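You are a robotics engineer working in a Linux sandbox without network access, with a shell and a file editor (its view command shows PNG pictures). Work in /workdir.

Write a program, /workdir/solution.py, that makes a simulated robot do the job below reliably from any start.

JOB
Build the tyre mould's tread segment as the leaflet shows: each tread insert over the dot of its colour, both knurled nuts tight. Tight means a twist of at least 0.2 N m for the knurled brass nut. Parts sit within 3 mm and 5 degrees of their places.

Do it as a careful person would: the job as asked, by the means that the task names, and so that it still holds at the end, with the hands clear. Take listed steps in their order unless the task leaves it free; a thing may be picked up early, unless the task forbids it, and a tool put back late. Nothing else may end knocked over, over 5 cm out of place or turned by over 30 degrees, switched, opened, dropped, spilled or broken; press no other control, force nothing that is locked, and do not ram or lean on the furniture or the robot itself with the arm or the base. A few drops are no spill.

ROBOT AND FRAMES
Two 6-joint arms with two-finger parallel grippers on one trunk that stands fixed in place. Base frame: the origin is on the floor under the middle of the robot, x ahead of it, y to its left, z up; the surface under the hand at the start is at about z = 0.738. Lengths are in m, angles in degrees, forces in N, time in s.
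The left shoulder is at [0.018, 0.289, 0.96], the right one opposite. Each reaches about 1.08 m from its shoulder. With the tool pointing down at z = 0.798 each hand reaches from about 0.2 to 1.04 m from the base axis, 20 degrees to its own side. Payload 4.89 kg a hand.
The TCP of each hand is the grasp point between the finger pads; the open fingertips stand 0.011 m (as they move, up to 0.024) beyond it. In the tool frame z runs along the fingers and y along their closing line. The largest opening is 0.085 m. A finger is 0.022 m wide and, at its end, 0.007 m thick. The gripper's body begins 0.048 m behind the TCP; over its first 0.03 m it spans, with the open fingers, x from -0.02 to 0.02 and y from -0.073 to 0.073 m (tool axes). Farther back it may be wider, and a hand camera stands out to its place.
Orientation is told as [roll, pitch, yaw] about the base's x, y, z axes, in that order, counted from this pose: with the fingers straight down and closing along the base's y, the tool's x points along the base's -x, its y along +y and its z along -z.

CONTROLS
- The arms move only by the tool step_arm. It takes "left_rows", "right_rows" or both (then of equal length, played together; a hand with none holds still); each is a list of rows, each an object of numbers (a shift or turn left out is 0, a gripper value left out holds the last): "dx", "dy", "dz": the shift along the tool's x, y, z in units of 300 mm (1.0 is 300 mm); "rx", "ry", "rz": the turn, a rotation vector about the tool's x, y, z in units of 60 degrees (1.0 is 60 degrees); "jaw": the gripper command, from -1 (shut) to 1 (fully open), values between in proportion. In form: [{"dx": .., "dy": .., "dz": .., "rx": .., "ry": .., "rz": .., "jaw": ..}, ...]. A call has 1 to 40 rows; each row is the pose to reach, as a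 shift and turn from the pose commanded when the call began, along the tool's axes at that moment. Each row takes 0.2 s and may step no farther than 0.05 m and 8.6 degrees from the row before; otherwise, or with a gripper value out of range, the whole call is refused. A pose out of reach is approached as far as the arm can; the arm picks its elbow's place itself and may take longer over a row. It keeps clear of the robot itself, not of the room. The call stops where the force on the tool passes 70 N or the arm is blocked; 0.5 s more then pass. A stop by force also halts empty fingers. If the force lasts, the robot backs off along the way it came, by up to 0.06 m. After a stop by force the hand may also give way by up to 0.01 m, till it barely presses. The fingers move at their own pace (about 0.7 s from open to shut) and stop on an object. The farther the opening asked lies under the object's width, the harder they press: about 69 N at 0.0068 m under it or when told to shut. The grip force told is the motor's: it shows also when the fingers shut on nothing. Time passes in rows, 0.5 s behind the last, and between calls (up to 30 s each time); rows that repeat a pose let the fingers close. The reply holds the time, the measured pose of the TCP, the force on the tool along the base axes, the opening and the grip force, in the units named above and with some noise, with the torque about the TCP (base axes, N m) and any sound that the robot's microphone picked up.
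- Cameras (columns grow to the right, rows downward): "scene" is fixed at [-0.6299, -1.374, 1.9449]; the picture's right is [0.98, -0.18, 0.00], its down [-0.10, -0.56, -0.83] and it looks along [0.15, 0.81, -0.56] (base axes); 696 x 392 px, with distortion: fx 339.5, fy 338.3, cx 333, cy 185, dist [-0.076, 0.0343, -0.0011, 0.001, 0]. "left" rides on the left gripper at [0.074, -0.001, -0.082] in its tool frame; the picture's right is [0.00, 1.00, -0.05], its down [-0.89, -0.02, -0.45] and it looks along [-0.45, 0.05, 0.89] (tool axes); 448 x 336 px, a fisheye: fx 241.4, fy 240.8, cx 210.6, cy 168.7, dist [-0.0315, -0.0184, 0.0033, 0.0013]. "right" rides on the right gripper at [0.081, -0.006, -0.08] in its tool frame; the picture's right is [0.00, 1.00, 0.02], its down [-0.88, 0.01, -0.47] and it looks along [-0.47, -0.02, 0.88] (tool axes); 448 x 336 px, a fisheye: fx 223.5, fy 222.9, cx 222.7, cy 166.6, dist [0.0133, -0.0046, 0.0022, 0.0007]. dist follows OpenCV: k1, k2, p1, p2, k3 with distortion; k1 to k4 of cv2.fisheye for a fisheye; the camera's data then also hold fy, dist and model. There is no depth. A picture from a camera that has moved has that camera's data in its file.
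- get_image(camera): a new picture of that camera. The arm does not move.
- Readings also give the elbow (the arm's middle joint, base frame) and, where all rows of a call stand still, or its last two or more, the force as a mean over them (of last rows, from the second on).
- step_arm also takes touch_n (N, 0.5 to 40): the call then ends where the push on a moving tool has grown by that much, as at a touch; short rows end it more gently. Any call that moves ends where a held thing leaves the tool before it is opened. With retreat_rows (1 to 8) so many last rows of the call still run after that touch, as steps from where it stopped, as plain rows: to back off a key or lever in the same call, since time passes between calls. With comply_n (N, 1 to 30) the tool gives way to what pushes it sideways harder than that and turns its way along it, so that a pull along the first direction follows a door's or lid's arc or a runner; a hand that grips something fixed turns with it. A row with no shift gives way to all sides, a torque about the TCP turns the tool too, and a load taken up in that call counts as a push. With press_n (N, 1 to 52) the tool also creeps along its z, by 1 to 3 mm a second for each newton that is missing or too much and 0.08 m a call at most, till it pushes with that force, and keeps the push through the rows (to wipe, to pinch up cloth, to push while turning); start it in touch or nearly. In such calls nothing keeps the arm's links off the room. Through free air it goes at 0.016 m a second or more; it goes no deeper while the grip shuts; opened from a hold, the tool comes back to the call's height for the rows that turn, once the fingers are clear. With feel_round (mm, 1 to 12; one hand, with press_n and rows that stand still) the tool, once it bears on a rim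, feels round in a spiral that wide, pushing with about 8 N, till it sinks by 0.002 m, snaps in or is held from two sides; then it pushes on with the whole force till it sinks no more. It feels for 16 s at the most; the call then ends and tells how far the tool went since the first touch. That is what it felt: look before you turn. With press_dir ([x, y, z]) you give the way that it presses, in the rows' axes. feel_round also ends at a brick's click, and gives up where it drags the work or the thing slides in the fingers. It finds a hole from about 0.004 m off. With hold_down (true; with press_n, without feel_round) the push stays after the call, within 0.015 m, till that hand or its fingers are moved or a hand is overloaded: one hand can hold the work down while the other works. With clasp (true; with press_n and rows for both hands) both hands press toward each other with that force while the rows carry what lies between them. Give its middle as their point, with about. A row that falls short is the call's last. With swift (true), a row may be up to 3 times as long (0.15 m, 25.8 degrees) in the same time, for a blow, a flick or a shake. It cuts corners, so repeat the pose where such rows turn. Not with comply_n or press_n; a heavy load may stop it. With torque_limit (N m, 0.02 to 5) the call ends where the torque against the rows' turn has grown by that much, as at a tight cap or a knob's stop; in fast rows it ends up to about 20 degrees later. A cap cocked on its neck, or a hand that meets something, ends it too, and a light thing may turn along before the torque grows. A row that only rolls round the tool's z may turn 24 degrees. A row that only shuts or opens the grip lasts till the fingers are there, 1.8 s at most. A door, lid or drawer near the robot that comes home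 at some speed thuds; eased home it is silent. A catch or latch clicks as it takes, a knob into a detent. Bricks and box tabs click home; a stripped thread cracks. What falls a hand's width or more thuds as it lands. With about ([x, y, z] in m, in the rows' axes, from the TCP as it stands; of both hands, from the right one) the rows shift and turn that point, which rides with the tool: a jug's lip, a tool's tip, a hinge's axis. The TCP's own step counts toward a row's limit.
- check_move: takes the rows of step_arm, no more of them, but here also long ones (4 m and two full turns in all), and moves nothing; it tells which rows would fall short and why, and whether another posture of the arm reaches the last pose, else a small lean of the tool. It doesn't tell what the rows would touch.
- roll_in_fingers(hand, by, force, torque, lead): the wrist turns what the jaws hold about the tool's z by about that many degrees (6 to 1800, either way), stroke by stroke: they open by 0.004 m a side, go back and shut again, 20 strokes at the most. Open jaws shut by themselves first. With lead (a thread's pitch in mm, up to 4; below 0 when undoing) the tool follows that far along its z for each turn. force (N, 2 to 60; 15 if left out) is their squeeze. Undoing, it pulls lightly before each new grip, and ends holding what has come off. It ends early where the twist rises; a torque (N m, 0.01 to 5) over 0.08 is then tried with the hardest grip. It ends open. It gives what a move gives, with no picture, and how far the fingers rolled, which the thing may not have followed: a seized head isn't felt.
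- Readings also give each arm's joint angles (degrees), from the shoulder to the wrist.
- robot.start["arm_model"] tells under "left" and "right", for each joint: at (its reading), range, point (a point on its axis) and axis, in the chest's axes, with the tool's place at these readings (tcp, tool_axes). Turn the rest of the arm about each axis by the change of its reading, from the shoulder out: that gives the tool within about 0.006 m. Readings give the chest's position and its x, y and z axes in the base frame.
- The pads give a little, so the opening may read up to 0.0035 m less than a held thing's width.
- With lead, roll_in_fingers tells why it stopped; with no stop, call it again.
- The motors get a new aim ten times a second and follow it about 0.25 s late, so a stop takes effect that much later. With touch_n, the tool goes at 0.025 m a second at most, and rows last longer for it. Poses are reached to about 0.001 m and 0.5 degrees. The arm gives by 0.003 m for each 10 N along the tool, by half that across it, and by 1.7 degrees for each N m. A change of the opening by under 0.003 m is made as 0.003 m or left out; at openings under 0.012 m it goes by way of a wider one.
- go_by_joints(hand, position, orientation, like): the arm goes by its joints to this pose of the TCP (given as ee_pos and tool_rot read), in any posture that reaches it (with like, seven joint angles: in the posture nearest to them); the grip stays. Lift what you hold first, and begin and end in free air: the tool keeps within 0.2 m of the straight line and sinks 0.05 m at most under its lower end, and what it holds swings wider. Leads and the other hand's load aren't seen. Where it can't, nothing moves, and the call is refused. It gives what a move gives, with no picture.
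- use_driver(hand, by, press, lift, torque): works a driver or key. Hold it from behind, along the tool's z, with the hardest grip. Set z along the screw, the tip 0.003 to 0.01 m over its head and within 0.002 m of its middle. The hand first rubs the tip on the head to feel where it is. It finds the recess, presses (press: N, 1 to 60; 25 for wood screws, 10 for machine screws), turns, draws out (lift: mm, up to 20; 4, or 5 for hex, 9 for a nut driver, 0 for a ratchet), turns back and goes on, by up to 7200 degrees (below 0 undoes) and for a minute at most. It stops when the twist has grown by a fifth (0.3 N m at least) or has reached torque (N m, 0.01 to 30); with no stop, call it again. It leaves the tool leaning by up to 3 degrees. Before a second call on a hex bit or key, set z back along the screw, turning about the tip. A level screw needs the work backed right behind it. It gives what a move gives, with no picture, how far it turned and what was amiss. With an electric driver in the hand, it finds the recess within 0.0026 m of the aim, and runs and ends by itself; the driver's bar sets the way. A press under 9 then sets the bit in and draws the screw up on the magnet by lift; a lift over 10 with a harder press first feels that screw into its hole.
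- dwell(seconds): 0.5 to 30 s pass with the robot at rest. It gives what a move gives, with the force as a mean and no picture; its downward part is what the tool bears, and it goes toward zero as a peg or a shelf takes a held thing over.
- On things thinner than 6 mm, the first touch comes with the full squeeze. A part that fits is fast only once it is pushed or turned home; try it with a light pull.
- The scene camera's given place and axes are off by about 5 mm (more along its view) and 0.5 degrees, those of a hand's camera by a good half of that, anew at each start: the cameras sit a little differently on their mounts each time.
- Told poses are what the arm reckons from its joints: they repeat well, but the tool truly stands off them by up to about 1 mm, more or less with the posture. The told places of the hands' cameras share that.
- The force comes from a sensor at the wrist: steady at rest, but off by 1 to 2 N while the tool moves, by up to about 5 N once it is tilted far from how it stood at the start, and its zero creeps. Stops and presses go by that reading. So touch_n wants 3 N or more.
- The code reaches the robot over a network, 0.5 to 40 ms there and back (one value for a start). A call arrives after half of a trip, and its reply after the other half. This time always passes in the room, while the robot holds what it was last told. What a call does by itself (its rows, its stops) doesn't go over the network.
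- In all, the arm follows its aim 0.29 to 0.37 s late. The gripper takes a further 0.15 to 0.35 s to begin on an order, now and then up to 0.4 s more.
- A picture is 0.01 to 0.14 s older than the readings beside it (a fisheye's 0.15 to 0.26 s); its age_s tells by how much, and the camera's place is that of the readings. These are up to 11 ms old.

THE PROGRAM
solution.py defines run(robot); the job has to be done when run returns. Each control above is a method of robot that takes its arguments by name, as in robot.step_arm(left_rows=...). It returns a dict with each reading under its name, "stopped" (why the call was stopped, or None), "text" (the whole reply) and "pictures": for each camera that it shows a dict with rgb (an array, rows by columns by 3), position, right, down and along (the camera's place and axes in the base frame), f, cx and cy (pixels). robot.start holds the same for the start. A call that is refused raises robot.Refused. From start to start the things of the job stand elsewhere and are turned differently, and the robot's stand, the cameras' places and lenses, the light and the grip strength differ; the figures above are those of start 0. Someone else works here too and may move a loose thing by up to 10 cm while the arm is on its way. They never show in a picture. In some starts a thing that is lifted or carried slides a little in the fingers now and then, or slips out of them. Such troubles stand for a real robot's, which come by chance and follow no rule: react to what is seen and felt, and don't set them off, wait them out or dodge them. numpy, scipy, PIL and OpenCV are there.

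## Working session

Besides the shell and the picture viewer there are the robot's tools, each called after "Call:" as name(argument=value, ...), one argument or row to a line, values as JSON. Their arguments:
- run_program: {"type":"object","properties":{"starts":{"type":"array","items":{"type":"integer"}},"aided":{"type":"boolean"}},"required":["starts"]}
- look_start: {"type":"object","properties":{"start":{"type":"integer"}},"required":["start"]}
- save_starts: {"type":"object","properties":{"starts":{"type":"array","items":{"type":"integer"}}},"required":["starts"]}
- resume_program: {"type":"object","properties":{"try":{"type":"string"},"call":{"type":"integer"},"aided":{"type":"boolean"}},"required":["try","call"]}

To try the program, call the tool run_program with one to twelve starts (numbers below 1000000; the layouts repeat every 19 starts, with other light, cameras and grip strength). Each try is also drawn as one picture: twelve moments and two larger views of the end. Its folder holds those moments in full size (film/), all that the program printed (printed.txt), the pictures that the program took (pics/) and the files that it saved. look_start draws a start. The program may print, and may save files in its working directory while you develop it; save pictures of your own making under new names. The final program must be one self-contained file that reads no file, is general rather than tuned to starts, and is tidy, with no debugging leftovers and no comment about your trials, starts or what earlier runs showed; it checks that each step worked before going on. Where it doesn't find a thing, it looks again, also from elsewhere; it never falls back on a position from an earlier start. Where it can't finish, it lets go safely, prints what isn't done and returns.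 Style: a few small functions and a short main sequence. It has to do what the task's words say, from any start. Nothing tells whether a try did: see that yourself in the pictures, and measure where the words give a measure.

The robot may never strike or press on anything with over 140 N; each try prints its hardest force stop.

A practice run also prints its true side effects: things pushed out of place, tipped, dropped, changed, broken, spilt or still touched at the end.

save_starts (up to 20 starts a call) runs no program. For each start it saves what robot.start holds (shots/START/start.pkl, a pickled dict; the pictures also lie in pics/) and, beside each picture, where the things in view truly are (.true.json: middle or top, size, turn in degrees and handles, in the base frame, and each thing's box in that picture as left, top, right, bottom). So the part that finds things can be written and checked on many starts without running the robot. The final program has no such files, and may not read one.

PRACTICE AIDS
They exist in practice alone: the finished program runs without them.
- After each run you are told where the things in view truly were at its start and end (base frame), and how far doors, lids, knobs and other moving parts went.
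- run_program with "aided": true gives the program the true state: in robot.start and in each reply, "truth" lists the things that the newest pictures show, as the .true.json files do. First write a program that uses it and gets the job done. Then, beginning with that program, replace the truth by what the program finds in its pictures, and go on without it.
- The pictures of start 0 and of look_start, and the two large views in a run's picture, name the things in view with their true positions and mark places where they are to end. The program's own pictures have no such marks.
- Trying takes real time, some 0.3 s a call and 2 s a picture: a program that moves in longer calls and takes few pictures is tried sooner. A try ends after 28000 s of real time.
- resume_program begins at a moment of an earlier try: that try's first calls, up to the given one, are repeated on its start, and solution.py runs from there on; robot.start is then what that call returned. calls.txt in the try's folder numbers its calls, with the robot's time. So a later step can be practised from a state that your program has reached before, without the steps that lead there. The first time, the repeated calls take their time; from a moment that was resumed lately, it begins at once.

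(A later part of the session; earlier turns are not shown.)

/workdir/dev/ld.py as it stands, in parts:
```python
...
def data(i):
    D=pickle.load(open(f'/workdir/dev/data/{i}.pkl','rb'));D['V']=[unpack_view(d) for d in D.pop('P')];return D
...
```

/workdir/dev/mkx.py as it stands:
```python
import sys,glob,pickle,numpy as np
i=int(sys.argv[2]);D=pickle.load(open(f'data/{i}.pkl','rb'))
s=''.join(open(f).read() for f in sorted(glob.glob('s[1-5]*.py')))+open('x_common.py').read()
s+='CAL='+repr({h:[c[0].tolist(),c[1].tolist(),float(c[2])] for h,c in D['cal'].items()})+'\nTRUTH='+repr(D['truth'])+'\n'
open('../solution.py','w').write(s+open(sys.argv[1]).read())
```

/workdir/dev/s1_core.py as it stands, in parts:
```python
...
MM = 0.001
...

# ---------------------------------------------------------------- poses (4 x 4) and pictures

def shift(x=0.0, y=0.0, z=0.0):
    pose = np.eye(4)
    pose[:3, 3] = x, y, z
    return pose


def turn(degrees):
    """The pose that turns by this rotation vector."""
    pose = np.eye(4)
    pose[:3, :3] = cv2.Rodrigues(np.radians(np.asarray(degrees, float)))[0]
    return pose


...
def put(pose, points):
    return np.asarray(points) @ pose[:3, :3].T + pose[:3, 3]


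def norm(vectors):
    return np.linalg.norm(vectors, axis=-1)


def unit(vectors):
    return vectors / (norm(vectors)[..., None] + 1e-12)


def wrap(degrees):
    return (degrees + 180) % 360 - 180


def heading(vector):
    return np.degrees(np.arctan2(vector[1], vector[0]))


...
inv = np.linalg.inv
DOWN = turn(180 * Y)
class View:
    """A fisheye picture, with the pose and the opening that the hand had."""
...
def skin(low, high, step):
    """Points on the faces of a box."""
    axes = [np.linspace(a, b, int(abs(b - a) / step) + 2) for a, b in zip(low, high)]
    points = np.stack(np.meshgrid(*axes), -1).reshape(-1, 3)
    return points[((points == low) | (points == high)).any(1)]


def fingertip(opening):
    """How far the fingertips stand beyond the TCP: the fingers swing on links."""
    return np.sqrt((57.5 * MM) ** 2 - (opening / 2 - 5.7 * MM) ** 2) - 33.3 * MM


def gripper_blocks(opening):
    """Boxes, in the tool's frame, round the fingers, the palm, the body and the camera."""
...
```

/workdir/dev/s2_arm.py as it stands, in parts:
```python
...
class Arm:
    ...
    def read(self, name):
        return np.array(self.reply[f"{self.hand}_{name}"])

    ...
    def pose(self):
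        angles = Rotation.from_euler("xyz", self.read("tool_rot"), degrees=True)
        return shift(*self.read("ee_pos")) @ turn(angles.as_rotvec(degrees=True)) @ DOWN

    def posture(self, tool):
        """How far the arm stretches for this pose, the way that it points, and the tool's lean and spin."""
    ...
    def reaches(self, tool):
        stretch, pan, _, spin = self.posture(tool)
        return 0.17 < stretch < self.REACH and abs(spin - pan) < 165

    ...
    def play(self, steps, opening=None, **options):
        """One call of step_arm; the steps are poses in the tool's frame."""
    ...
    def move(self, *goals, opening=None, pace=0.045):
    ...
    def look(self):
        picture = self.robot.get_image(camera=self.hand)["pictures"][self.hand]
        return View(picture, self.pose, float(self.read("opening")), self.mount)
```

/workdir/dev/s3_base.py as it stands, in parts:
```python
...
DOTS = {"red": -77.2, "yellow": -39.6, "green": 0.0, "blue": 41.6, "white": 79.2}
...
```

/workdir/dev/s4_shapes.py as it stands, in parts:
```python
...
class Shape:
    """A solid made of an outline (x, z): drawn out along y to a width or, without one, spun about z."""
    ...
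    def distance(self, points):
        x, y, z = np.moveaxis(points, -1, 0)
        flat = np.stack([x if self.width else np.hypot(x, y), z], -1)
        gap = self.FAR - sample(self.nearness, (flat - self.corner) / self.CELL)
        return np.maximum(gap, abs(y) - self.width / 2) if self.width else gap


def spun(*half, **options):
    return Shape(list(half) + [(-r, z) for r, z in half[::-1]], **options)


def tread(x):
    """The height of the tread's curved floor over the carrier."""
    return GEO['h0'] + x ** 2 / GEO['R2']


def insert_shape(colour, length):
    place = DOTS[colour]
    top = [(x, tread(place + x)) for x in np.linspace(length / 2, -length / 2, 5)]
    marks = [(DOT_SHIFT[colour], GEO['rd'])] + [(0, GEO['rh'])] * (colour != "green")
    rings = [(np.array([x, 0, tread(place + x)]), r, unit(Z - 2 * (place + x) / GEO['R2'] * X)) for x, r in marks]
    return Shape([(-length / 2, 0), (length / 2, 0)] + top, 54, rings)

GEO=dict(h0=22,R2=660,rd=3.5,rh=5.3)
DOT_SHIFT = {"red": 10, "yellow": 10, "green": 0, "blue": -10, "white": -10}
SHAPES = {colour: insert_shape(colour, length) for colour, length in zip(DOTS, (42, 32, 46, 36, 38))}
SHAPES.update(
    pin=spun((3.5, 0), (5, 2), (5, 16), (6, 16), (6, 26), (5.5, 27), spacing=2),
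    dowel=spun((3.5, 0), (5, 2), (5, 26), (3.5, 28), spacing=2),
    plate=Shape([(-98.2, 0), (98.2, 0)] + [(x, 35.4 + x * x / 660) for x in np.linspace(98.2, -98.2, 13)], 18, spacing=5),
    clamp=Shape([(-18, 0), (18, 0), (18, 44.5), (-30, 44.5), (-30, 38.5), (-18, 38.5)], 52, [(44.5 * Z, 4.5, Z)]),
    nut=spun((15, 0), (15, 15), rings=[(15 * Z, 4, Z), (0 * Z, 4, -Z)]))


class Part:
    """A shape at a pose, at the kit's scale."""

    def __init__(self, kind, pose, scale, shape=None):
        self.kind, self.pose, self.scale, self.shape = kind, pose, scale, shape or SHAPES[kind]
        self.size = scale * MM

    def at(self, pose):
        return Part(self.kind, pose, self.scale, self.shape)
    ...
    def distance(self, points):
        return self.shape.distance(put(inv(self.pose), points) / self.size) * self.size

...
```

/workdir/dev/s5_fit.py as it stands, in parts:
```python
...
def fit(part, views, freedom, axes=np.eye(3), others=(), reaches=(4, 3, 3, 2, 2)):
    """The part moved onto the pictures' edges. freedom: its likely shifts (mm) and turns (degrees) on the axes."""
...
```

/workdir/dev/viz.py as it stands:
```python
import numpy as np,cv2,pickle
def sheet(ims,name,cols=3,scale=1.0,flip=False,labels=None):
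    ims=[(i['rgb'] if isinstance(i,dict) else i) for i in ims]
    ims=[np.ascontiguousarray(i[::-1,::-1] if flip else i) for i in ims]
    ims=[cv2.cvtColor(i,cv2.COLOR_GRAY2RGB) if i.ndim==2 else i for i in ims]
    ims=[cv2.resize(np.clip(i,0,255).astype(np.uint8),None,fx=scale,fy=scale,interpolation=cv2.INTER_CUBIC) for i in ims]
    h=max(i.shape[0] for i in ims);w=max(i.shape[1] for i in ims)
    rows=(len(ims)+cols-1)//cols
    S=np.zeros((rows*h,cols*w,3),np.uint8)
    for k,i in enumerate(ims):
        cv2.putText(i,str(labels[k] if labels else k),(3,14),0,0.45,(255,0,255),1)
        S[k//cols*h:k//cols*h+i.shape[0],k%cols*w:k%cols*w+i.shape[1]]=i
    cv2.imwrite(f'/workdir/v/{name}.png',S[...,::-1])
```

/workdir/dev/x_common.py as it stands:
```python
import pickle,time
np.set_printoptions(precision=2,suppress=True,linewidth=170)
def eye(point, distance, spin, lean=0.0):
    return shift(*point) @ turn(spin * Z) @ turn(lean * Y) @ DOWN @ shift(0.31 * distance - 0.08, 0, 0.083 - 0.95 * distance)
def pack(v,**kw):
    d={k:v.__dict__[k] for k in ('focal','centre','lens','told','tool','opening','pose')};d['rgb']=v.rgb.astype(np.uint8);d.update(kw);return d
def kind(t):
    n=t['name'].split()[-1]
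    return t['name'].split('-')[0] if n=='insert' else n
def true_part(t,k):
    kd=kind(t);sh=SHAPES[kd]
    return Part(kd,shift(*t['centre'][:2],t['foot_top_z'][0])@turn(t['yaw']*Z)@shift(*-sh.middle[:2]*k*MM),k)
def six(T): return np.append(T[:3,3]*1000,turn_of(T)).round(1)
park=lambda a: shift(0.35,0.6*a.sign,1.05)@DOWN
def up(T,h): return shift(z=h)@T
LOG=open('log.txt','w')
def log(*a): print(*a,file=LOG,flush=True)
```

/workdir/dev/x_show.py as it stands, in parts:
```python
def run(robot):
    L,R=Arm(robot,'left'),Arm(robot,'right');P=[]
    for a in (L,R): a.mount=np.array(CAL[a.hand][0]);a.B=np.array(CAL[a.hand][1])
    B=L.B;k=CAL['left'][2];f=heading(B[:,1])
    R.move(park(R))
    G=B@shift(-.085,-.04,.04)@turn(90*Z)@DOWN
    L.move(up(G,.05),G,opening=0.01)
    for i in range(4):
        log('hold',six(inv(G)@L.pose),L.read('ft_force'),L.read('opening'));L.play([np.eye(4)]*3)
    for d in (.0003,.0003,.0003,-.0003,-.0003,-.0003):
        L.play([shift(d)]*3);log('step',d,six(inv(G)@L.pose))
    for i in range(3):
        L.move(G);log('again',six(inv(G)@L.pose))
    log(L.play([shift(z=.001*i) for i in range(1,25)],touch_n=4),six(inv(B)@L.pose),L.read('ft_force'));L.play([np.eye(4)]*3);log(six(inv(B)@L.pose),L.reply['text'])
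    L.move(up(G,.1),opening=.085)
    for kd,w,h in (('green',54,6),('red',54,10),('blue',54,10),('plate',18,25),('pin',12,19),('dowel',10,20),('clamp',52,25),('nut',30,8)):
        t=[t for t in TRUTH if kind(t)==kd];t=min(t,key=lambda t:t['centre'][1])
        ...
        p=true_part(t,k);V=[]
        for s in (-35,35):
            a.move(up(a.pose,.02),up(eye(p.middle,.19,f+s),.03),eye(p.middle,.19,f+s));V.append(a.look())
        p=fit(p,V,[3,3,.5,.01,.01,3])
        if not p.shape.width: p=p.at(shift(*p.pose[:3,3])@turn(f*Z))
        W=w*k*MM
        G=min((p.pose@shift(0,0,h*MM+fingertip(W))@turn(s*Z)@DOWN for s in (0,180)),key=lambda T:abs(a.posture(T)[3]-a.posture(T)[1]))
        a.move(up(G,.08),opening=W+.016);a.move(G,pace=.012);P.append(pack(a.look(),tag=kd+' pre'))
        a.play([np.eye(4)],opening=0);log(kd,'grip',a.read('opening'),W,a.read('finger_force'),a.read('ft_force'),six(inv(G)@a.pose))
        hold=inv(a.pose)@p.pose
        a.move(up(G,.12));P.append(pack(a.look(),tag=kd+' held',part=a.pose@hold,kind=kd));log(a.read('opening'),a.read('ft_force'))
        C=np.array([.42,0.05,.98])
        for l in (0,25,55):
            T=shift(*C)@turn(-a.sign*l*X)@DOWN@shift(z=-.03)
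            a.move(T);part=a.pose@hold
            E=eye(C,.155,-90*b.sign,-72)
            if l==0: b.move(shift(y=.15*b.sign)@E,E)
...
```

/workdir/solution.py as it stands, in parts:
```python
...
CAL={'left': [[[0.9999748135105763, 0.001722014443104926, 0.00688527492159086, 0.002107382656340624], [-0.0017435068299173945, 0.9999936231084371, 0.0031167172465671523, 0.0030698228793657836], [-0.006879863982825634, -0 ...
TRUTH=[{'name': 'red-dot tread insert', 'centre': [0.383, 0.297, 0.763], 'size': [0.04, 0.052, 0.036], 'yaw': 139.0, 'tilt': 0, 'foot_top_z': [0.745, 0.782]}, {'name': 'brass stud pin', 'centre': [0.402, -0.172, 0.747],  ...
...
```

View /workdir/start0/pics/000_left.png

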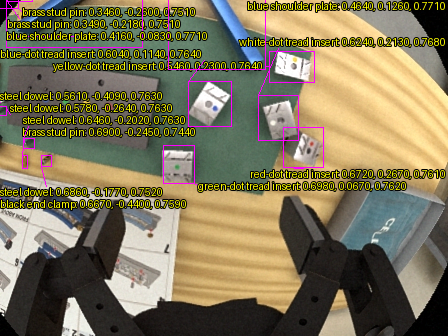

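```bash
cd /workdir/dev && ls ../runs ../v ../runs/008_start16 && cat t8.py && python -c "
from ld import *
D=data(16)
for t in D['truth']: print(t)
print(D['k'],D['B'])
S=[v for v in D['V'] if v.tag=='survey']
sheet([v.rgb for v in S[:9]],'a',3,flip=True)
"
```

```text
../runs:
002_start0
004_start0
004_start1
004_start17
005_start0
005_start1
005_start2
005_start3
005_start4
005_start5
005_start6
005_start7
005_start8
005_start9
006_start10
006_start11
006_start12
006_start13
006_start14
006_start15
006_start16
006_start17
006_start18
007_start15
007_start18
007_start2
007_start6
008_start16

../runs/008_start16:
P.pkl
calls.txt
film
film.png
log.txt
pics
printed.txt
solution.py

../v:
a.png
b.png
m0.png
m12.png
m16.png
m4.png
m8.png
from ld import *
from scipy.optimize import minimize
inst={}
for i in range(19):
    D=data(i);k=D['k']
    for t in D['truth']:
        if kind(t) not in SHAPES or t['tilt']>1: continue
        V=[v for v in D['V'] if v.tag=='close' and v.thing['centre']==t['centre']]
        if not V: continue
        B=D['cal'][V[0].hand][1];z=B[2,3]-(22 if t['foot_top_z'][0]>B[2,3]-.028 else 34)*k*MM
        p=true_part(t,k);p.pose[2,3]=z
        inst.setdefault(kind(t),[]).append([p,V,[3,3,.01,.01,.01,2]])
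S=loadrun('008_start16')
def ins(c,l):
    def b(q):
        place=DOTS[c];tr=lambda x:q[0]+q[1]*x/20+x*x/660
        top=[(x,tr(x)) for x in np.linspace(l/2,-l/2,5)]
        marks=[(q[2],q[3])]+[(q[5],q[4])]*(c!='green')
        return Shape([(-l/2,0),(l/2,0)]+top,54,[(np.array([x,0,tr(x)+q[6]]),r,unit(Z-q[1]/20*X)) for x,r in marks])
    return b,[21+DOTS[c]**2/660,DOTS[c]/330*20,DOT_SHIFT[c],3.5,5.3,0,0]
M={c:ins(c,l) for c,l in zip(DOTS,(42,32,46,36,38))}
M.update(pin=(lambda q:spun((q[0]-1.2,0),(q[0],1.5),(q[0],q[1]),(6,q[1]),(6,27-q[2]),(6-q[3],27),spacing=2),[5,16,1,.7]),
 dowel=(lambda q:spun((q[0],0),(5,q[1]),(5,28-q[2]),(q[3],28),spacing=2),[3.5,2,2,3.5]),
 plate=(lambda q:Shape([(-q[0],0),(q[0],0)]+[(x,q[1]+(q[2]-q[1])*(x/q[0])**2) for x in np.linspace(q[0],-q[0],13)],18,spacing=5),[98.2,35.4,50]),
 clamp=(lambda q:Shape([(-q[0],0),(q[1],0),(q[1],q[3]),(-q[2],q[3]),(-q[2],q[4]),(-q[0],q[5])],52,[(q[3]*Z,q[6],Z),(0*Z,q[6],-Z)]),[19.5,19.5,28.5,44.5,35,31,4.5]),
 nut=(lambda q:spun((q[0],0),(q[0],q[1]),(q[2],q[1]),(q[2],q[3]),rings=[(q[3]*Z,q[4],Z),(0*Z,q[4],-Z)]),[9,5,14.5,15,4.3]))
def cost(sh,I):
    c=0;n=0
    for p,V,fr in I:
        q=Part(p.kind,p.pose,p.scale,sh)
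        for v in V:
            r=edge_misses(q,v,(),2);w=5 if fr[2]>1 else 1;c+=w*(r[:,1]*np.exp(-r[:,0]**2/1.0)).sum();n+=w*len(r)
    return -c/n
out={}
for kd,(b,q) in M.items():
    I=inst[kd][:16];q=np.array(q,float)
    Vs=[v for v in S['V'] if getattr(v,'kind','')==kd]
    for v in Vs: I.append([Part(kd,v.part,.963),[v],[1.1,1.1,1.1,.5,.5,.5]])
    for it in range(4):
        sh=b(q)
        for e in I: e[0]=fit(Part(kd,e[0].pose,e[0].scale,sh),e[1],e[2],reaches=(3,2))
        for j in range(len(q)):
            d=np.eye(len(q))[j]*(1.0 if it<2 else .4);c=[cost(b(q+s*d),I) for s in(-1,0,1)]
            den=c[0]-2*c[1]+c[2];s=np.clip((c[0]-c[2])/(2*den),-1,1) if den>1e-5 else np.argmin(np.array(c)+[1e-6,0,1e-6])-1
            q=q+s*d
    print(kd,q,round(c[1],3),flush=True);out[kd]=I
ims=[]
for c in DOTS:
  for dz in (0,3):
    A=[]
    for p,V,fr in out[c]:
        if fr[2]>1: continue
        G=plane(np.eye(4),30,30,.2);G[...,2]=21+(G[...,0]+DOTS[c])**2/660+dz
        for v in V:
            im=sample(v.rgb,v.project(put(p.pose,G*p.size))).mean(-1);g=abs(im-cv2.medianBlur(im.astype(np.uint8),31))/(im.mean());A.append(g)
    ims.append(np.mean(A,0)[::-1]*1200)
sheet([i.astype(np.float32) for i in ims[::2]+ims[1::2]],'a',5)
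{'name': 'red-dot tread insert', 'centre': [0.383, 0.297, 0.763], 'size': [0.04, 0.052, 0.036], 'yaw': 139.0, 'tilt': 0, 'foot_top_z': [0.745, 0.782]}
{'name': 'brass stud pin', 'centre': [0.402, -0.172, 0.747], 'size': [0.012, 0.012, 0.026], 'yaw': 67.0, 'tilt': 0, 'foot_top_z': [0.734, 0.76]}
{'name': 'yellow-dot tread insert', 'centre': [0.408, 0.425, 0.76], 'size': [0.031, 0.052, 0.029], 'yaw': 106.0, 'tilt': 0, 'foot_top_z': [0.745, 0.774]}
{'name': 'brass stud pin', 'centre': [0.391, 0.082, 0.747], 'size': [0.012, 0.012, 0.026], 'yaw': -4.0, 'tilt': 0, 'foot_top_z': [0.734, 0.76]}
{'name': 'green-dot tread insert', 'centre': [0.564, 0.329, 0.758], 'size': [0.044, 0.052, 0.025], 'yaw': 150.0, 'tilt': 0, 'foot_top_z': [0.745, 0.77]}
{'name': 'blue-dot tread insert', 'centre': [0.468, 0.328, 0.76], 'size': [0.035, 0.052, 0.03], 'yaw': 132.0, 'tilt': 0, 'foot_top_z': [0.745, 0.775]}
{'name': 'brass stud pin', 'centre': [0.377, -0.128, 0.747], 'size': [0.012, 0.012, 0.026], 'yaw': 153.0, 'tilt': 0, 'foot_top_z': [0.734, 0.76]}
{'name': 'white-dot tread insert', 'centre': [0.57, 0.42, 0.763], 'size': [0.037, 0.052, 0.036], 'yaw': -75.0, 'tilt': 0, 'foot_top_z': [0.745, 0.782]}
{'name': 'brass stud pin', 'centre': [0.615, -0.056, 0.758], 'size': [0.012, 0.012, 0.026], 'yaw': -8.0, 'tilt': 0, 'foot_top_z': [0.745, 0.771]}
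{'name': 'steel dowel', 'centre': [0.643, 0.053, 0.759], 'size': [0.01, 0.01, 0.027], 'yaw': 118.0, 'tilt': 0, 'foot_top_z': [0.745, 0.772]}
{'name': 'steel dowel', 'centre': [0.672, -0.156, 0.759], 'size': [0.01, 0.01, 0.027], 'yaw': 174.0, 'tilt': 0, 'foot_top_z': [0.745, 0.772]}
{'name': 'steel dowel', 'centre': [0.634, 0.118, 0.759], 'size': [0.01, 0.01, 0.027], 'yaw': 71.0, 'tilt': 0, 'foot_top_z': [0.745, 0.772]}
{'name': 'blue shoulder plate', 'centre': [0.384, 0.235, 0.769], 'size': [0.189, 0.017, 0.048], 'yaw': -159.0, 'tilt': 0, 'foot_top_z': [0.745, 0.793]}
{'name': 'black end clamp', 'centre': [0.668, -0.047, 0.767], 'size': [0.046, 0.05, 0.043], 'yaw': -18.0, 'tilt': 0, 'foot_top_z': [0.745, 0.788]}
{'name': 'blue shoulder plate', 'centre': [0.397, -0.032, 0.758], 'size': [0.189, 0.017, 0.048], 'yaw': 101.0, 'tilt': 0, 'foot_top_z': [0.734, 0.782]}
{'name': 'black end clamp', 'centre': [0.745, -0.169, 0.755], 'size': [0.046, 0.05, 0.043], 'yaw': 16.0, 'tilt': 0, 'foot_top_z': [0.734, 0.777]}
{'name': 'steel dowel', 'centre': [0.695, -0.106, 0.747], 'size': [0.01, 0.01, 0.027], 'yaw': 118.0, 'tilt': 0, 'foot_top_z': [0.734, 0.761]}
{'name': 'knurled brass nut', 'centre': [0.472, -0.152, 0.752], 'size': [0.029, 0.029, 0.014], 'yaw': 166.0, 'tilt': 0, 'foot_top_z': [0.745, 0.76]}
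{'name': 'knurled brass nut', 'centre': [0.5, -0.183, 0.752], 'size': [0.029, 0.029, 0.014], 'yaw': 124.0, 'tilt': 0, 'foot_top_z': [0.745, 0.76]}
0.9627006642544074 [[ 0.13  0.99  0.    0.55]
 [-0.99  0.13  0.    0.13]
 [ 0.    0.    1.    0.77]
 [ 0.    0.    0.    1.  ]]
```

View /workdir/v/a.png

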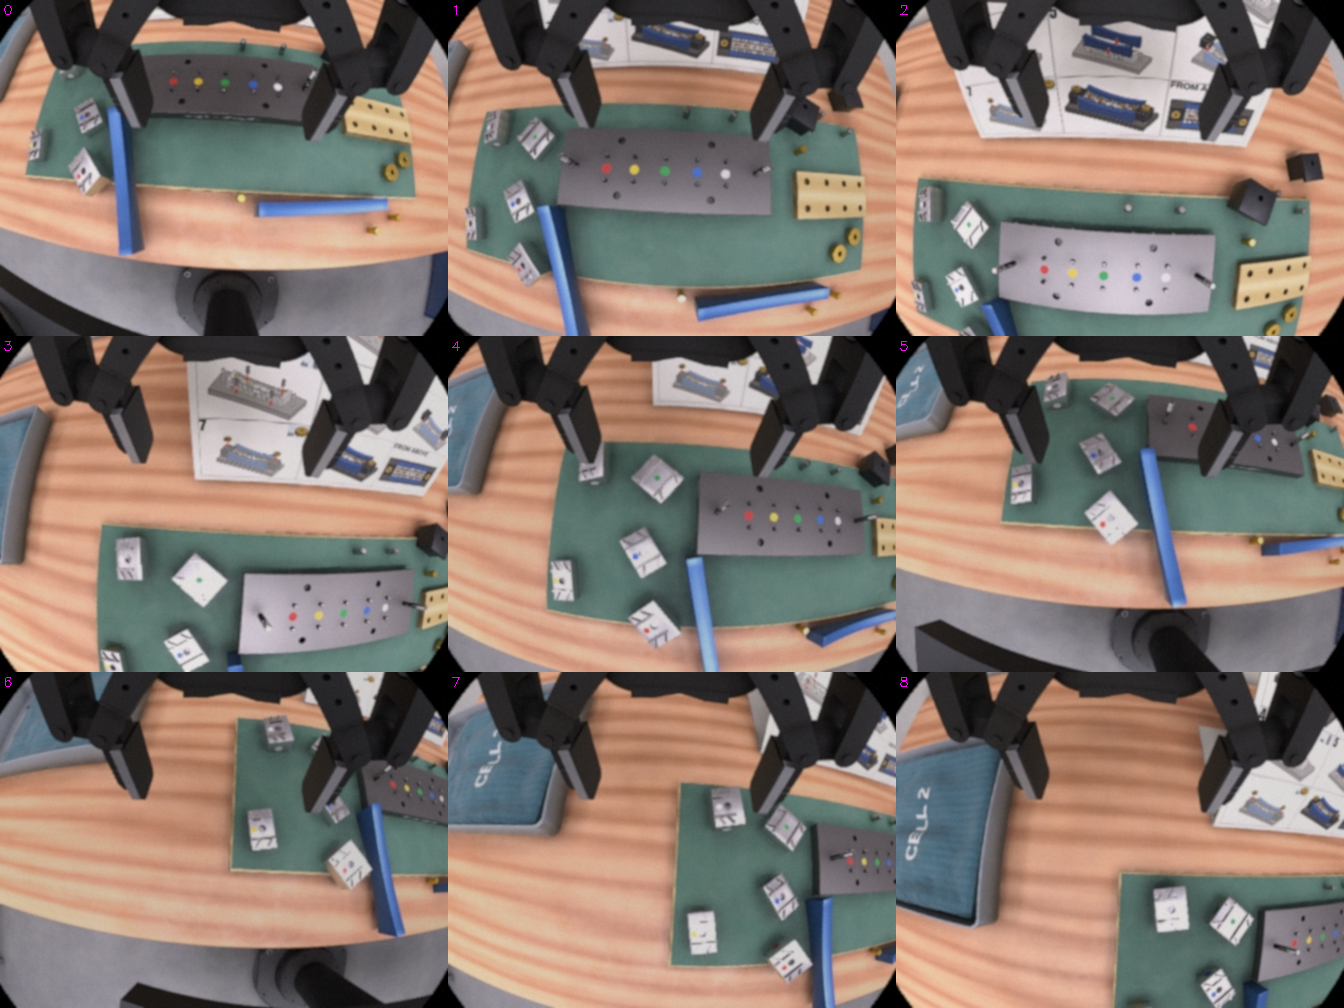

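```bash
cd /workdir/dev && python - <<'E'
s=open('s4_shapes.py').read()
a=s.index('def tread(x)');b=s.index('class Part')
s=s[:a]+'''def tread(x):
    """The height of the tread's curved floor over the carrier."""
    return 20.1 + x ** 2 / 625


def insert_shape(colour, length):
    place = DOTS[colour]
    top = [(x, tread(place + x)) for x in np.linspace(length / 2, -length / 2, 5)]
    marks = [(DOT_SHIFT[colour], 3.65)] + [(0, 5.1)] * (colour != "green")
    rings = [(np.array([x, 0, tread(place + x) + 0.5]), r, unit(Z - (place + x) / 312 * X)) for x, r in marks]
    return Shape([(-length / 2, 0), (length / 2, 0)] + top, 54, rings)


DOT_SHIFT = {"red": 12, "yellow": 10.5, "green": 0, "blue": 10.5, "white": -11.8}
SHAPES = {colour: insert_shape(colour, length) for colour, length in zip(DOTS, (42, 32, 46, 36, 38))}
SHAPES.update(
    pin=spun((3.6, 0), (4.75, 1.5), (4.75, 15.7), (6, 15.7), (6, 25.5), (5.3, 27), spacing=2),
    dowel=spun((3.5, 0), (5, 2), (5, 26), (3.5, 28), spacing=2),
    plate=Shape([(-98, 0), (98, 0)] + [(x, 33.2 + x * x / 586) for x in np.linspace(98, -98, 13)], 18, spacing=5),
    clamp=Shape([(-19.7, 0), (19.7, 0), (19.7, 44.2), (-28.3, 44.2), (-28.3, 36), (-19.7, 33)], 52, [(44.2 * Z, 4.4, Z)]),
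    nut=spun((9, 0), (9, 4), (14.5, 4), (14.5, 14.7), rings=[(14.7 * Z, 4.2, Z), (0 * Z, 4.2, -Z)]))


'''+s[b:]
open('s4_shapes.py','w').write(s)
E
cat > x_asm.py <<'E'
def trim(a,G):
    for _ in range(2):
        d=np.round((G[:3,3]-a.pose[:3,3])/MM)*MM
        if not d.any(): return
        a.play([inv(a.pose)@shift(*d)@a.pose]*3)
def run(robot):
    L,R=Arm(robot,'left'),Arm(robot,'right');P=[]
    for a in (L,R): a.mount=np.array(CAL[a.hand][0]);a.B=np.array(CAL[a.hand][1])
    B=L.B;k=CAL['left'][2];f=heading(B[:,1])
    R.move(park(R))
    jobs=[(c,x,0,0,0,54,6,8) for c,x in DOTS.items()]
    jobs+=[('pin',x,0,tread(x)-15.7,0,12,21,18) for c,x in DOTS.items() if c!='green']
    jobs+=[('dowel',x,y,-14,90,10,17,14) for x in (-60,60) for y in (-36.8,36.8)]
    jobs+=[('plate',0,y,0,0,18,23,14) for y in (-36.8,36.8)]
    jobs+=[('clamp',x,0,0,180*(x<0),52,22,54) for x in (-118,118)]
    jobs+=[('nut',x,0,44.2,0,28,6,10) for x in (-118,118)]
    left=list(TRUTH)
    for kd,x,y,z,yaw,w,h,depth in jobs:
      try:
        t=[t for t in left if kind(t)==kd];t=min(t,key=lambda t:t['centre'][1]);left.remove(t)
        a,b=(L,R) if put(inv(B),t['centre'])[0]<0 else (R,L)
        b.move(park(b))
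        p=true_part(t,k);V=[]
        for s in (-35,35):
            a.move(up(a.pose,.02),up(eye(p.middle,.19,f+s),.03),eye(p.middle,.19,f+s),opening=.085);V.append(a.look())
        p=fit(p,V,[3,3,.5,.01,.01,3])
        W=w*k*MM
        seat=a.B@shift(x*k*MM,y*k*MM,z*k*MM)@turn(yaw*Z)
        oth=[true_part(o,k) for o in left]
        opts=[]
        for sp in (range(0,360,15) if not p.shape.width else (0,)):
            for s in (0,180):
              for s2 in ((0,180) if kd in('plate','pin','nut') else (0,)):
                H=shift(np.sign(y)*4*MM*(kd=='dowel'),0,h*k*MM+fingertip(W))@turn(s*Z)@DOWN
                G=p.pose@turn(sp*Z)@H;T=seat@turn(s2*Z)@H
                if not(a.reaches(G) and a.reaches(T)): continue
                pts=put(G,np.vstack([skin(*bl,5*MM) for bl in gripper_blocks(W+.012)[:6]]))
                cl=min([o.distance(pts).min() for o in oth]+[.008])
                opts.append((cl-1e-5*sum(abs(a.posture(Q)[3]-a.posture(Q)[1]) for Q in (G,T)),G,T))
        cl,G,T=max(opts,key=lambda o:o[0])
        a.move(up(G,.08),opening=W+.012);a.move(G,pace=.012);trim(a,G)
        a.play([np.eye(4)],opening=0);a.play([np.eye(4)]*2);log('==',kd,x,y,'grip',a.read('opening'),round(W,4),a.read('finger_force'),a.read('ft_force'),six(inv(G)@a.pose),round(cl,4))
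        e=six(inv(G)@a.pose);T=T@shift(e[0]*MM,0,e[2]*MM)
        a.move(up(G,.13));P.append(pack(a.look(),tag=kd+' held',kind=kd))
        A=up(T,(depth+4)*MM)
        a.move(up(T,.1),up(A,.01));a.move(A,pace=.01);trim(a,A);log('above',six(inv(T)@a.pose),a.read('ft_force'),a.read('opening'))
        P.append(pack(a.look(),tag=kd+' above',kind=kd))
        st=a.play([shift(z=d) for d in np.arange(1,(depth+12)//3+1)*3*MM],touch_n=8);log('touch',st,six(inv(T)@a.pose),a.read('ft_force'),a.read('moment'))
        st=a.play([np.eye(4)]*10,press_n=15);log('press',st,six(inv(T)@a.pose),a.read('ft_force'),a.read('moment'),a.reply['text'].split('time_s')[0][:300])
        if six(inv(T)@a.pose)[2]<-1.5 and kd!='nut':
            st=a.play([np.eye(4)]*10,press_n=30,feel_round=3);log('feel',st,six(inv(T)@a.pose),a.read('ft_force'),a.read('moment'),a.reply['text'].split('time_s')[0][:400])
        if kd=='nut':
            for i in range(4):
                a.reply=robot.roll_in_fingers(hand=a.hand,by=1800,lead=1.25,torque=.4);log('roll',six(inv(T)@a.pose),a.reply['text'])
                if a.reply['stopped']: break
        else: a.play([np.eye(4)],opening=W+.008)
        a.move(up(a.pose,.03),pace=.01);a.move(up(T,.1))
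        a.move(eye(seat[:3,3],.2,f,10),opening=.085);rep=robot.get_image(camera=a.hand);P.append(pack(View(rep['pictures'][a.hand],a.pose,.085,a.mount),tag=kd+' done'))
        for t in rep['truth']:
            if kind(t)=='carrier' or kind(t)==kd and norm((t['centre']-seat[:3,3])[:2])<.02: log('   truth',kind(t),put(inv(a.B),t['centre'])/k/MM,wrap(t['yaw']-heading(B[:,0])),t.get('tilt'))
        pickle.dump(dict(P=P),open('P.pkl','wb'))
      except Failed as e: log('FAILED',e);a.move(up(a.pose,.1))
E
python mkx.py x_asm.py 16
```

```text
(no output)
```

Call:
run_program(
  starts=[16],
  aided=true,
)

```text
start 16: the program ran to its end; ended at 1204 s after 443 calls; force stops 1, the hardest at 184 N; side effects: none; picture: runs/009_start16/film.png
truly, at the start (base frame, m): red-dot tread insert middle [0.383, 0.297, 0.763], turned 139.0 degrees; brass stud pin middle [0.402, -0.172, 0.747], turned 67.0 degrees; yellow-dot tread insert middle [0.408, 0.425, 0.76], turned 106.0 degrees; brass stud pin middle [0.391, 0.082, 0.747], turned -4.0 degrees; green-dot tread insert middle [0.564, 0.329, 0.758], turned 150.0 degrees; blue-dot tread insert middle [0.468, 0.328, 0.76], turned 132.0 degrees; brass stud pin middle [0.377, -0.128, 0.747], turned 153.0 degrees; white-dot tread insert middle [0.57, 0.42, 0.763], turned -75.0 degrees; brass stud pin middle [0.615, -0.056, 0.758], turned -8.0 degrees; steel dowel middle [0.643, 0.053, 0.759], turned 118.0 degrees; steel dowel middle [0.672, -0.156, 0.759], turned 174.0 degrees; steel dowel middle [0.634, 0.118, 0.759], turned 71.0 degrees; blue shoulder plate middle [0.384, 0.235, 0.769], turned -159.0 degrees; black end clamp middle [0.668, -0.047, 0.767], turned -18.0 degrees; blue shoulder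 plate middle [0.397, -0.032, 0.758], turned 101.0 degrees; black end clamp middle [0.745, -0.169, 0.755], turned 16.0 degrees
truly, at the end (base frame, m): red-dot tread insert middle [0.538, 0.206, 0.785], turned -83.0 degrees; brass stud pin middle [0.538, 0.207, 0.798], turned 141.0 degrees; yellow-dot tread insert middle [0.467, 0.442, 0.76], turned 109.0 degrees; brass stud pin middle [0.558, 0.057, 0.798], turned 23.0 degrees; green-dot tread insert middle [0.548, 0.133, 0.779], turned -81.0 degrees; blue-dot tread insert middle [0.553, 0.093, 0.781], turned -82.0 degrees; brass stud pin middle [0.54, 0.17, 0.779], turned -128.0 degrees; white-dot tread insert middle [0.558, 0.057, 0.785], turned -82.0 degrees; brass stud pin middle [0.553, 0.093, 0.791], turned 84.0 degrees; blue shoulder plate middle [0.584, 0.137, 0.791], turned 97.0 degrees; black end clamp middle [0.562, 0.023, 0.788], turned -83.0 degrees; blue shoulder plate middle [0.512, 0.128, 0.791], turned 98.0 degrees; black end clamp middle [0.533, 0.243, 0.788], turned 97.0 degrees; knurled brass nut middle [0.563, 0.017, 0.817], turned -46.0 degrees; knurled brass nut middle [0.532, 0.248, 0.817], turned 77.0 degrees; mould carrier middle [0.548, 0.133, 0.782], turned -82.0 degrees
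```

```bash
cd /workdir/runs/009_start16 && cat printed.txt | head; cut -c1-330 log.txt | sed 's/the force on the tool changed by as much as was asked/TOUCH/' | grep -v "^left_\|^right_\|^chest\|^time_s\|joints allow" | tr -s ' '
```

```text
== red -77.2 0 grip 0.052 0.052 93.2 [-1. 0.5 0.6] [ 0.4 -0. 0.3 -0.2 -0.1 0.4] 0.0065
above [ -0.1 -0.1 -12.5 -0. -0.1 -0.2] [ 0. -0.2 -0.8] 0.052
touch stopped in row 6 (left hand): TOUCH; the commanded pose now lies on the row's line, as far along as the tool got [-0.4 -1.4 -0.1 -0.1 -0.1 -0.2] [0.3 0.4 0.6] [-0.09 0.03 0.02]
press None [-0.4 -1.5 0. -0.2 -0.1 -0.2] [ 0.2 1.9 12.9] [-0.37 0.28 -0.04] 
 truth red [-77.68 2.4 19.46] 0.43763681903180895 0
== yellow -39.6 0 grip 0.006 0.052 1.4 [-1.2 0.7 8.4] [ 1.5 4.2 2. 1.2 0.2 -0.3] 0.0065
above [ 0.2 0.3 -12.2 -0.1 -0.2 -0. ] [0. 0.3 0.8] 0.006
touch stopped in row 6 (left hand): TOUCH; the commanded pose now lies on the row's line, as far along as the tool got [ 0.2 0.5 -1.3 -0.2 -0.1 -0. ] [0. 0.3 1.6] [-0.07 -0.01 0.02]
press None [ 0.2 0.9 -1.2 -0.5 -0.2 -0. ] [-4.1 1.7 15.8] [ 0.02 -0.08 0.02] 
== green 0.0 0 grip 0.052 0.052 92.1 [-0.4 0.6 1.2] [ 0.2 -0.5 0.1 -0.1 0.3 0.2] 0.0065
above [ -0.1 -0. -12.1 0.3 -0. -0.1] [ 0.2 0.3 -0.6] 0.052
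touch stopped in row 6 (left hand): TOUCH; the commanded pose now lies on the row's line, as far along as the tool got [-0.1 -1.3 -0.3 0.3 0.1 -0.1] [0.5 0.2 0.5] [-0.13 0.02 0.02]
press None [ 0.2 -1.8 -0.1 0. 0.1 -0.1] [-0.7 5.2 15. ] [-0.47 0.22 0. ] 
 truth green [-0.13 2.58 13.23] 0.43763681903180895 0
== blue 41.6 0 grip 0.052 0.052 92.4 [-0.5 0.6 0.1] [-0.3 0.1 -0.1 -0.1 -0.1 -0.1] 0.0062
above [ 0. 0.3 -12.3 0. 0. 0.1] [ 0. 0.7 -0.3] 0.052
touch stopped in row 4 (left hand): TOUCH; the commanded pose now lies on the row's line, as far along as the tool got [ 0.5 -0.3 -6.8 0. 0. 0.1] [-0.1 0.6 -0.3] [-0.07 -0.02 0.02]
press None [ 0.2 -1.4 0.4 -0.1 -0. 0.1] [ 1. 1.7 16.3] [ 0.08 0.49 -0.01] 
 truth blue [41.74 2.26 15.31] 0.43763681903180895 0
== white 79.2 0 grip 0.052 0.052 92.0 [-0.2 1.7 0.7] [-0.1 0.3 0.1 0.2 -0.1 -0.1] 0.0065
above [ 0.3 0.3 -12.3 0.2 0. 0.4] [-0.1 0.2 -0.9] 0.052
touch stopped in row 6 (left hand): TOUCH; the commanded pose now lies on the row's line, as far along as the tool got [-0. 1.4 -0.5 0.2 0. 0.4] [2.3 0.2 1. ] [-0.06 -0.06 0.02]
press None [-0.2 1.6 -0.4 0.3 0. 0.3] [-1.1 2.3 15.9] [-0.31 0.42 -0.01] 
 truth white [79.35 1.46 19.46] -0.562363180968191 0
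== pin -77.2 0 grip 0.0115 0.0116 94.9 [ 0.3 -0.3 0.4] [-0.1 0.5 0.5 -0.1 0. -0.1] 0.0074
above [ -0.3 0.3 -22.3 0. -0.2 0.3] [ 0.3 -0.7 0.3] 0.0115
touch stopped in row 9 (right hand): TOUCH; the commanded pose now lies on the row's line, as far along as the tool got [-0.5 -0.7 -5. 0.1 -0.2 0.3] [ 0.6 -0.5 1.6] [0.1 0.03 0. ]
press None [-0.7 -0.6 -5. 0.3 -0.2 0.3] [ 0.5 -2.6 14.2] [-0.03 0.1 0. ] 
feel None [-5.6 -1.2 -6.5 -0.1 1.2 0.4] [ 4.7 -11. 12.2] [-0.29 -0.11 -0.02] 
 truth pin [-77.8 0.79 32.73] -135.5623631809682 0
== pin -39.6 0 grip 0.0115 0.0116 94.7 [ 0.5 -0.3 0.6] [-0.1 -0.2 -0.3 0.2 -0.3 -0.2] 0.0074
above [ 0.2 0.3 -22.1 -0. 0. -0.1] [ 0. -0.8 0.6] 0.0115
touch None [ 0.2 0.7 7. -0. 0. -0.1] [-0.5 -0.7 3.5] [0.01 0.02 0.02]
press None [-0.2 0.3 7. -0. 0. -0.1] [-2.8 -2.9 14.9] [-0.08 0.06 0.02] 
 truth pin [-39.29 -1.18 13. ] -45.56236318096819 0
== pin 41.6 0 grip 0.0115 0.0116 94.7 [-0.1 -0.8 0.7] [ 0.6 -0.2 0.6 -0. 0.1 0.1] 0.0072
above [ 0.5 -0.2 -22. 0.1 -0.1 0.2] [ 0.3 -0.4 0.7] 0.0115
touch stopped in row 9 (right hand): TOUCH; the commanded pose now lies on the row's line, as far along as the tool got [ 0.4 -0.8 -4.3 0.6 -0.2 0.2] [ 2.6 -0.3 1.3] [ 0.12 -0.11 -0.01]
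press None [ 0.2 -0.9 -4.3 0.5 -0.1 0.3] [ 0. -2.6 15.8] [ 0.01 -0.03 -0.01] 
feel None [ 0.1 -4.1 -4.4 -3. -1.4 0. ] [-6.6 2.2 8.6] [0.18 0.22 0.02] 
 truth pin [41.76 1.69 25.46] 165.4376368190318 0
== pin 79.2 0 grip 0.0115 0.0116 94.8 [ 0.1 -0.7 0.4] [ 0.3 0. -0.3 0. -0. 0.1] 0.0071
above [ -0. -0.1 -22.4 0.1 -0. -0.3] [-0.1 -0.7 0.6] 0.0115
touch stopped in row 9 (right hand): TOUCH; the commanded pose now lies on the row's line, as far along as the tool got [-0. -0.9 -5.1 0.4 -0. -0.3] [ 0.8 -0.6 1.4] [0.09 0. 0.03]
press None [-0.1 -1.1 -5.1 0.3 -0. -0.3] [-0.5 -2.8 15.7] [-0.01 0. 0.02] 
feel stopped in row 10 (right hand): it sank and bears again, or is held from two sides; the commanded pose is now the measured one [-2.1 -3. -5.1 -1. 1.2 -0.3] [-0.6 -0.5 2.8] [ 0.07 -0.06 0. ] 
 truth pin [78.48 2.06 32.73] 105.43763681903181 0
== dowel -60 -36.8 grip 0.0095 0.0096 94.4 [-0.2 -0.7 0.9] [ 0.4 -0.3 0.1 0. -0. 0.2] 0.0076
above [ 0.3 0.1 -17.7 -0.1 0. -0.1] [-0.4 -0.5 0.8] 0.0095
touch stopped in row 6 (right hand): TOUCH; the commanded pose now lies on the row's line, as far along as the tool got [-1.6 0.2 -7.1 -0.1 -0.3 -0.1] [ 2.6 0. -2. ] [ 0.12 -0.15 0. ]
press None [-1.7 0.3 -3.9 -0.1 -0.4 -0.1] [ 0.1 -3.2 14.4] [ 0.01 -0.06 -0.01] 
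feel stopped in row 10 (right hand): it sank and bears again, or is held from two sides; the commanded pose is now the measured one [-1.1 -1.1 -1.4 -2.6 -1.2 -0.3] [-0.8 -0.7 3.1] [0.07 0.01 0.01] 
 truth dowel [-60.68 -36.06 2.61] -104.56236318096819 3
== dowel -60 36.8 grip 0.0095 0.0096 94.8 [-0.4 -0.6 1. ] [-0.4 -0.1 0.2 0.1 -0. -0.3] 0.0072
above [ -0.3 -0.5 -17.7 -0.1 0.3 0.1] [-0.3 -0.7 1. ] 0.0095
touch stopped in row 5 (right hand): TOUCH; the commanded pose now lies on the row's line, as far along as the tool got [ -0.2 -1.2 -13.6 -0.1 0.3 0.1] [-0.3 -0.5 1.8] [ 0.07 -0.05 0.01]
press None [-1.5 -0.2 -8.1 -0.3 -0.1 0.1] [ 2. 0.3 11.8] [ 0.12 -0.05 0. ] 
feel stopped in row 10 (right hand): it sank and bears again, or is held from two sides; the commanded pose is now the measured one [-2.8 0.7 -1.7 0.5 1.6 -0.1] [-0.2 -0.4 2.4] [ 0.09 -0.07 0.01] 
 truth dowel [-60.12 39.3 1.58] -119.56236318096819 2
== dowel 60 -36.8 grip 0.0095 0.0096 94.7 [-0.1 -0.3 1.5] [ 0.3 0.3 -0.2 -0. 0.1 0.2] 0.0077
above [ -0.4 0.5 -17.9 -0. -0.1 -0.2] [-0.3 -0.6 0.6] 0.0095
touch stopped in row 7 (right hand): TOUCH; the commanded pose now lies on the row's line, as far along as the tool got [-1. 0.2 -5.9 0.1 -0.5 -0.1] [ 3. 0.7 -1.9] [ 0.04 -0.11 0. ]
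press None [-1.2 0.4 -1.6 0.1 -0.7 -0.1] [-0.9 -2.9 14.6] [-0.02 -0.03 -0.02] 
feel stopped in row 10 (right hand): it sank and bears again, or is held from two sides; the commanded pose is now the measured one [-1.8 1. -1.6 0.8 0.5 -0.6] [-0.4 -1. 2.6] [ 0.08 -0.11 0.01] 
 truth dowel [ 58.88 -35.16 1.58] -178.5623631809682 1
== dowel 60 36.8 grip 0.0095 0.0096 94.6 [-0.3 -0.5 1. ] [-0.1 -0.2 0.3 -0. -0.2 -0. ] 0.0077
above [ -0.1 0.4 -18. 0.1 -0.1 -0.1] [ 0.1 -0.6 1. ] 0.0095
touch stopped in row 6 (right hand): TOUCH; the commanded pose now lies on the row's line, as far along as the tool got [-1. 0.3 -9.6 0.1 -0.6 -0. ] [ 2.8 0. -1.8] [ 0.07 -0.18 0. ]
press None [-1.4 0.2 -7.6 -0. -0.5 -0. ] [ 2. -2.2 15.3] [ 0.03 -0.01 0.01] 
feel stopped in row 10 (right hand): it sank and bears again, or is held from two sides; the commanded pose is now the measured one [-2.5 1.1 -1.7 1. 1.4 -0.1] [-0.4 -0.8 4.1] [ 0.09 -0.04 0.02] 
 truth dowel [59.17 38.15 1.58] 135.4376368190318 2
== plate 0 -36.8 grip 0.0173 0.0173 94.7 [ 0. -0.6 1.1] [-0.3 0.4 -0.3 0.1 0.1 0.2] 0.0067
above [ 0.5 -0.2 -18.3 -0. -0.3 -0.1] [-0.6 -0.8 -2.4] 0.0173
touch stopped in row 8 (right hand): TOUCH; the commanded pose now lies on the row's line, as far along as the tool got [ 0.3 -0.6 -1.3 0.3 -0.5 -0.1] [-0.2 -0.9 -0.7] [ 0.13 -0.1 0.02]
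press None [ 0.2 -0.7 -0.8 0.3 -0.6 -0. ] [-1.4 -4.5 13.5] [ 0.18 -0.19 -0.03] 
 truth plate [ -0.9 -35.61 25.46] -179.5623631809682 0
== plate 0 36.8 grip 0.0173 0.0173 94.2 [0.3 0.4 1.1] [-0. 0.4 0.3 -0. 0.1 0.3] 0.007
above [ 0.3 0.3 -19.8 -0.2 -0.1 0.1] [ 5.4 -0.1 10.5] 0.0173
touch stopped in row 3 (left hand): TOUCH; the commanded pose now lies on the row's line, as far along as the tool got [ 0.2 0.3 -19.8 -0.2 -0. 0.1] [ 3.2 0.7 -1.9] [-0.11 -0.18 -0.01]
press None [ 0.2 0.2 -20. -0.3 -0.1 0.1] [ 3.6 -0.6 11.3] [-0.04 -0.07 0. ] 
feel stopped in row 10 (left hand): it sank and bears again, or is held from two sides; the commanded pose is now the measured one [-0.4 2.2 0.3 0.2 0.4 0.4] [-0.3 0. -0.3] [-0.01 -0.07 0.01] 
 truth plate [ 0.54 39.17 25.69] 179.4376368190318 0
== clamp -118 0 grip 0.05 0.0501 92.6 [-0.1 -1.2 1.2] [-0.3 0.4 0.4 0.1 0.1 0. ] 0.0074
above [ -0.3 -0. -57.8 -0.1 0.2 -0.2] [-0.5 -0.8 -1.2] 0.05
touch stopped in row 6 (right hand): TOUCH; the commanded pose now lies on the row's line, as far along as the tool got [ -0. 0.1 -51.5 -0.1 0.2 -0.2] [-0.5 -0.8 -0.2] [ 0.12 -0.1 0.01]
press None [ -1.2 -0.3 -34.4 0.1 0.2 -0.2] [ 0.9 1.4 11.6] [-0.03 0.06 0.03] 
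feel stopped in row 10 (right hand): it sank and bears again, or is held from two sides; the commanded pose is now the measured one [-2.2 -1.9 0.5 0. -0.9 0.9] [-0.5 -1.8 2.5] [ 0.05 -0.04 -0.01] 
 truth clamp [-116.44 1.72 22.35] 179.4376368190318 0
 truth carrier [-0.24 0.98 16.12] 0.43763681903180895 0
== clamp 118 0 grip 0.05 0.0501 92.6 [-0.1 -0.7 1.1] [ 0. -0.1 -0.1 -0.2 0.1 0.2] 0.0065
above [ -0.3 -0.4 -58.1 -0.1 0. -0.1] [-0.1 -0.9 -1. ] 0.05
touch stopped in row 12 (right hand): TOUCH; the commanded pose now lies on the row's line, as far along as the tool got [ -0.4 0.3 -32.8 -0.4 0. -0.1] [ 0.6 -0.6 -1.1] [ 0.14 -0.08 0.01]
press None [ -0.4 0.4 -32.8 -0.2 -0.1 -0.1] [-0.6 -2.2 13.5] [ 0.01 -0.12 0. ] 
feel stopped in row 10 (right hand): it sank and bears again, or is held from two sides; the commanded pose is now the measured one [-0.8 2. 0.5 -0.1 0.3 -0.1] [-3.6 -1.8 2.8] [ 0. -0.16 0.03] 
 truth clamp [114.04 1.53 22.35] 0.43763681903180895 0
 truth carrier [-0.24 0.98 16.12] 0.43763681903180895 0
== nut -118 0 grip 0.0288 0.027 94.4 [-0.6 -0.9 1.4] [-0.1 -0.3 0. -0.1 -0.2 -0.2] 0.0072
above [ 0. 0.4 -13.3 0.1 0.1 -0. ] [-0.3 -0.1 0.6] 0.0288
touch stopped in row 5 (right hand): TOUCH; the commanded pose now lies on the row's line, as far along as the tool got [-0.2 0. -8.6 0.1 -0. -0. ] [-0.2 -0.6 2.1] [ 0.1 -0.07 0.01]
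press None [-0.3 -0.2 -8.6 0.2 -0.1 -0. ] [-2.7 -4.2 16.5] [0.13 0.02 0.02] 
roll [ -3.3 -0.8 -6.1 1.4 0.4 -160.3] time_s: 888.2
stops so far: 1, the hardest at 184 N
fingers rolled: 1100.0
strokes: 7
roll [ -3.6 -0.5 -4.5 1.3 0.9 -159.7] time_s: 955.2
stops so far: 1, the hardest at 184 N
fingers rolled: 900.0
strokes: 6
roll [-3.5 -0.5 -4.8 -0. -0.5 86.2] time_s: 993.2
stops so far: 1, the hardest at 184 N
fingers rolled: 289.0
strokes: 4
stopped: the twist at the wrist rose to the torque asked for
 truth nut [-121.86 0.34 52.47] 159.4376368190318 0
 truth carrier [-0.24 0.98 16.12] 0.43763681903180895 0
== nut 118 0 grip 0.0267 0.027 95.1 [-0.5 -0.9 0.8] [-0.2 0.1 0.3 0.3 0.1 0.2] 0.0073
above [ 0.6 0.4 -14.1 0.1 0.1 0.1] [ 0. -1.2 0. ] 0.0267
touch stopped in row 5 (right hand): TOUCH; the commanded pose now lies on the row's line, as far along as the tool got [ 0.3 0.3 -8.9 0.2 0.1 0.1] [ 0.1 -0.8 0.9] [ 0.15 -0.04 0.01]
press None [ 1.3 -0.7 -7. 0.2 0.3 0.2] [ 0.6 -5.1 12. ] [-0.02 0.13 0. ] 
roll [ 2.3 -0.9 -4.3 -0.7 0. -140.3] time_s: 1101.9
stops so far: 1, the hardest at 184 N
fingers rolled: 1120.0
strokes: 7
roll [ 2.3 -0.9 -1.5 0.4 0.3 -140.8] time_s: 1168.3
stops so far: 1, the hardest at 184 N
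fingers rolled: 900.0
strokes: 6
roll [ 2.5 -1.1 -1.5 -0.2 -0.3 119.5] time_s: 1193.2
stops so far: 1, the hardest at 184 N
fingers rolled: 78.0
strokes: 3
stopped: the twist at the wrist rose to the torque asked for
 truth nut [120.21 0.71 52.47] 36.43763681903181 0
 truth carrier [-1.27 1.11 16.12] 0.43763681903180895 0
```

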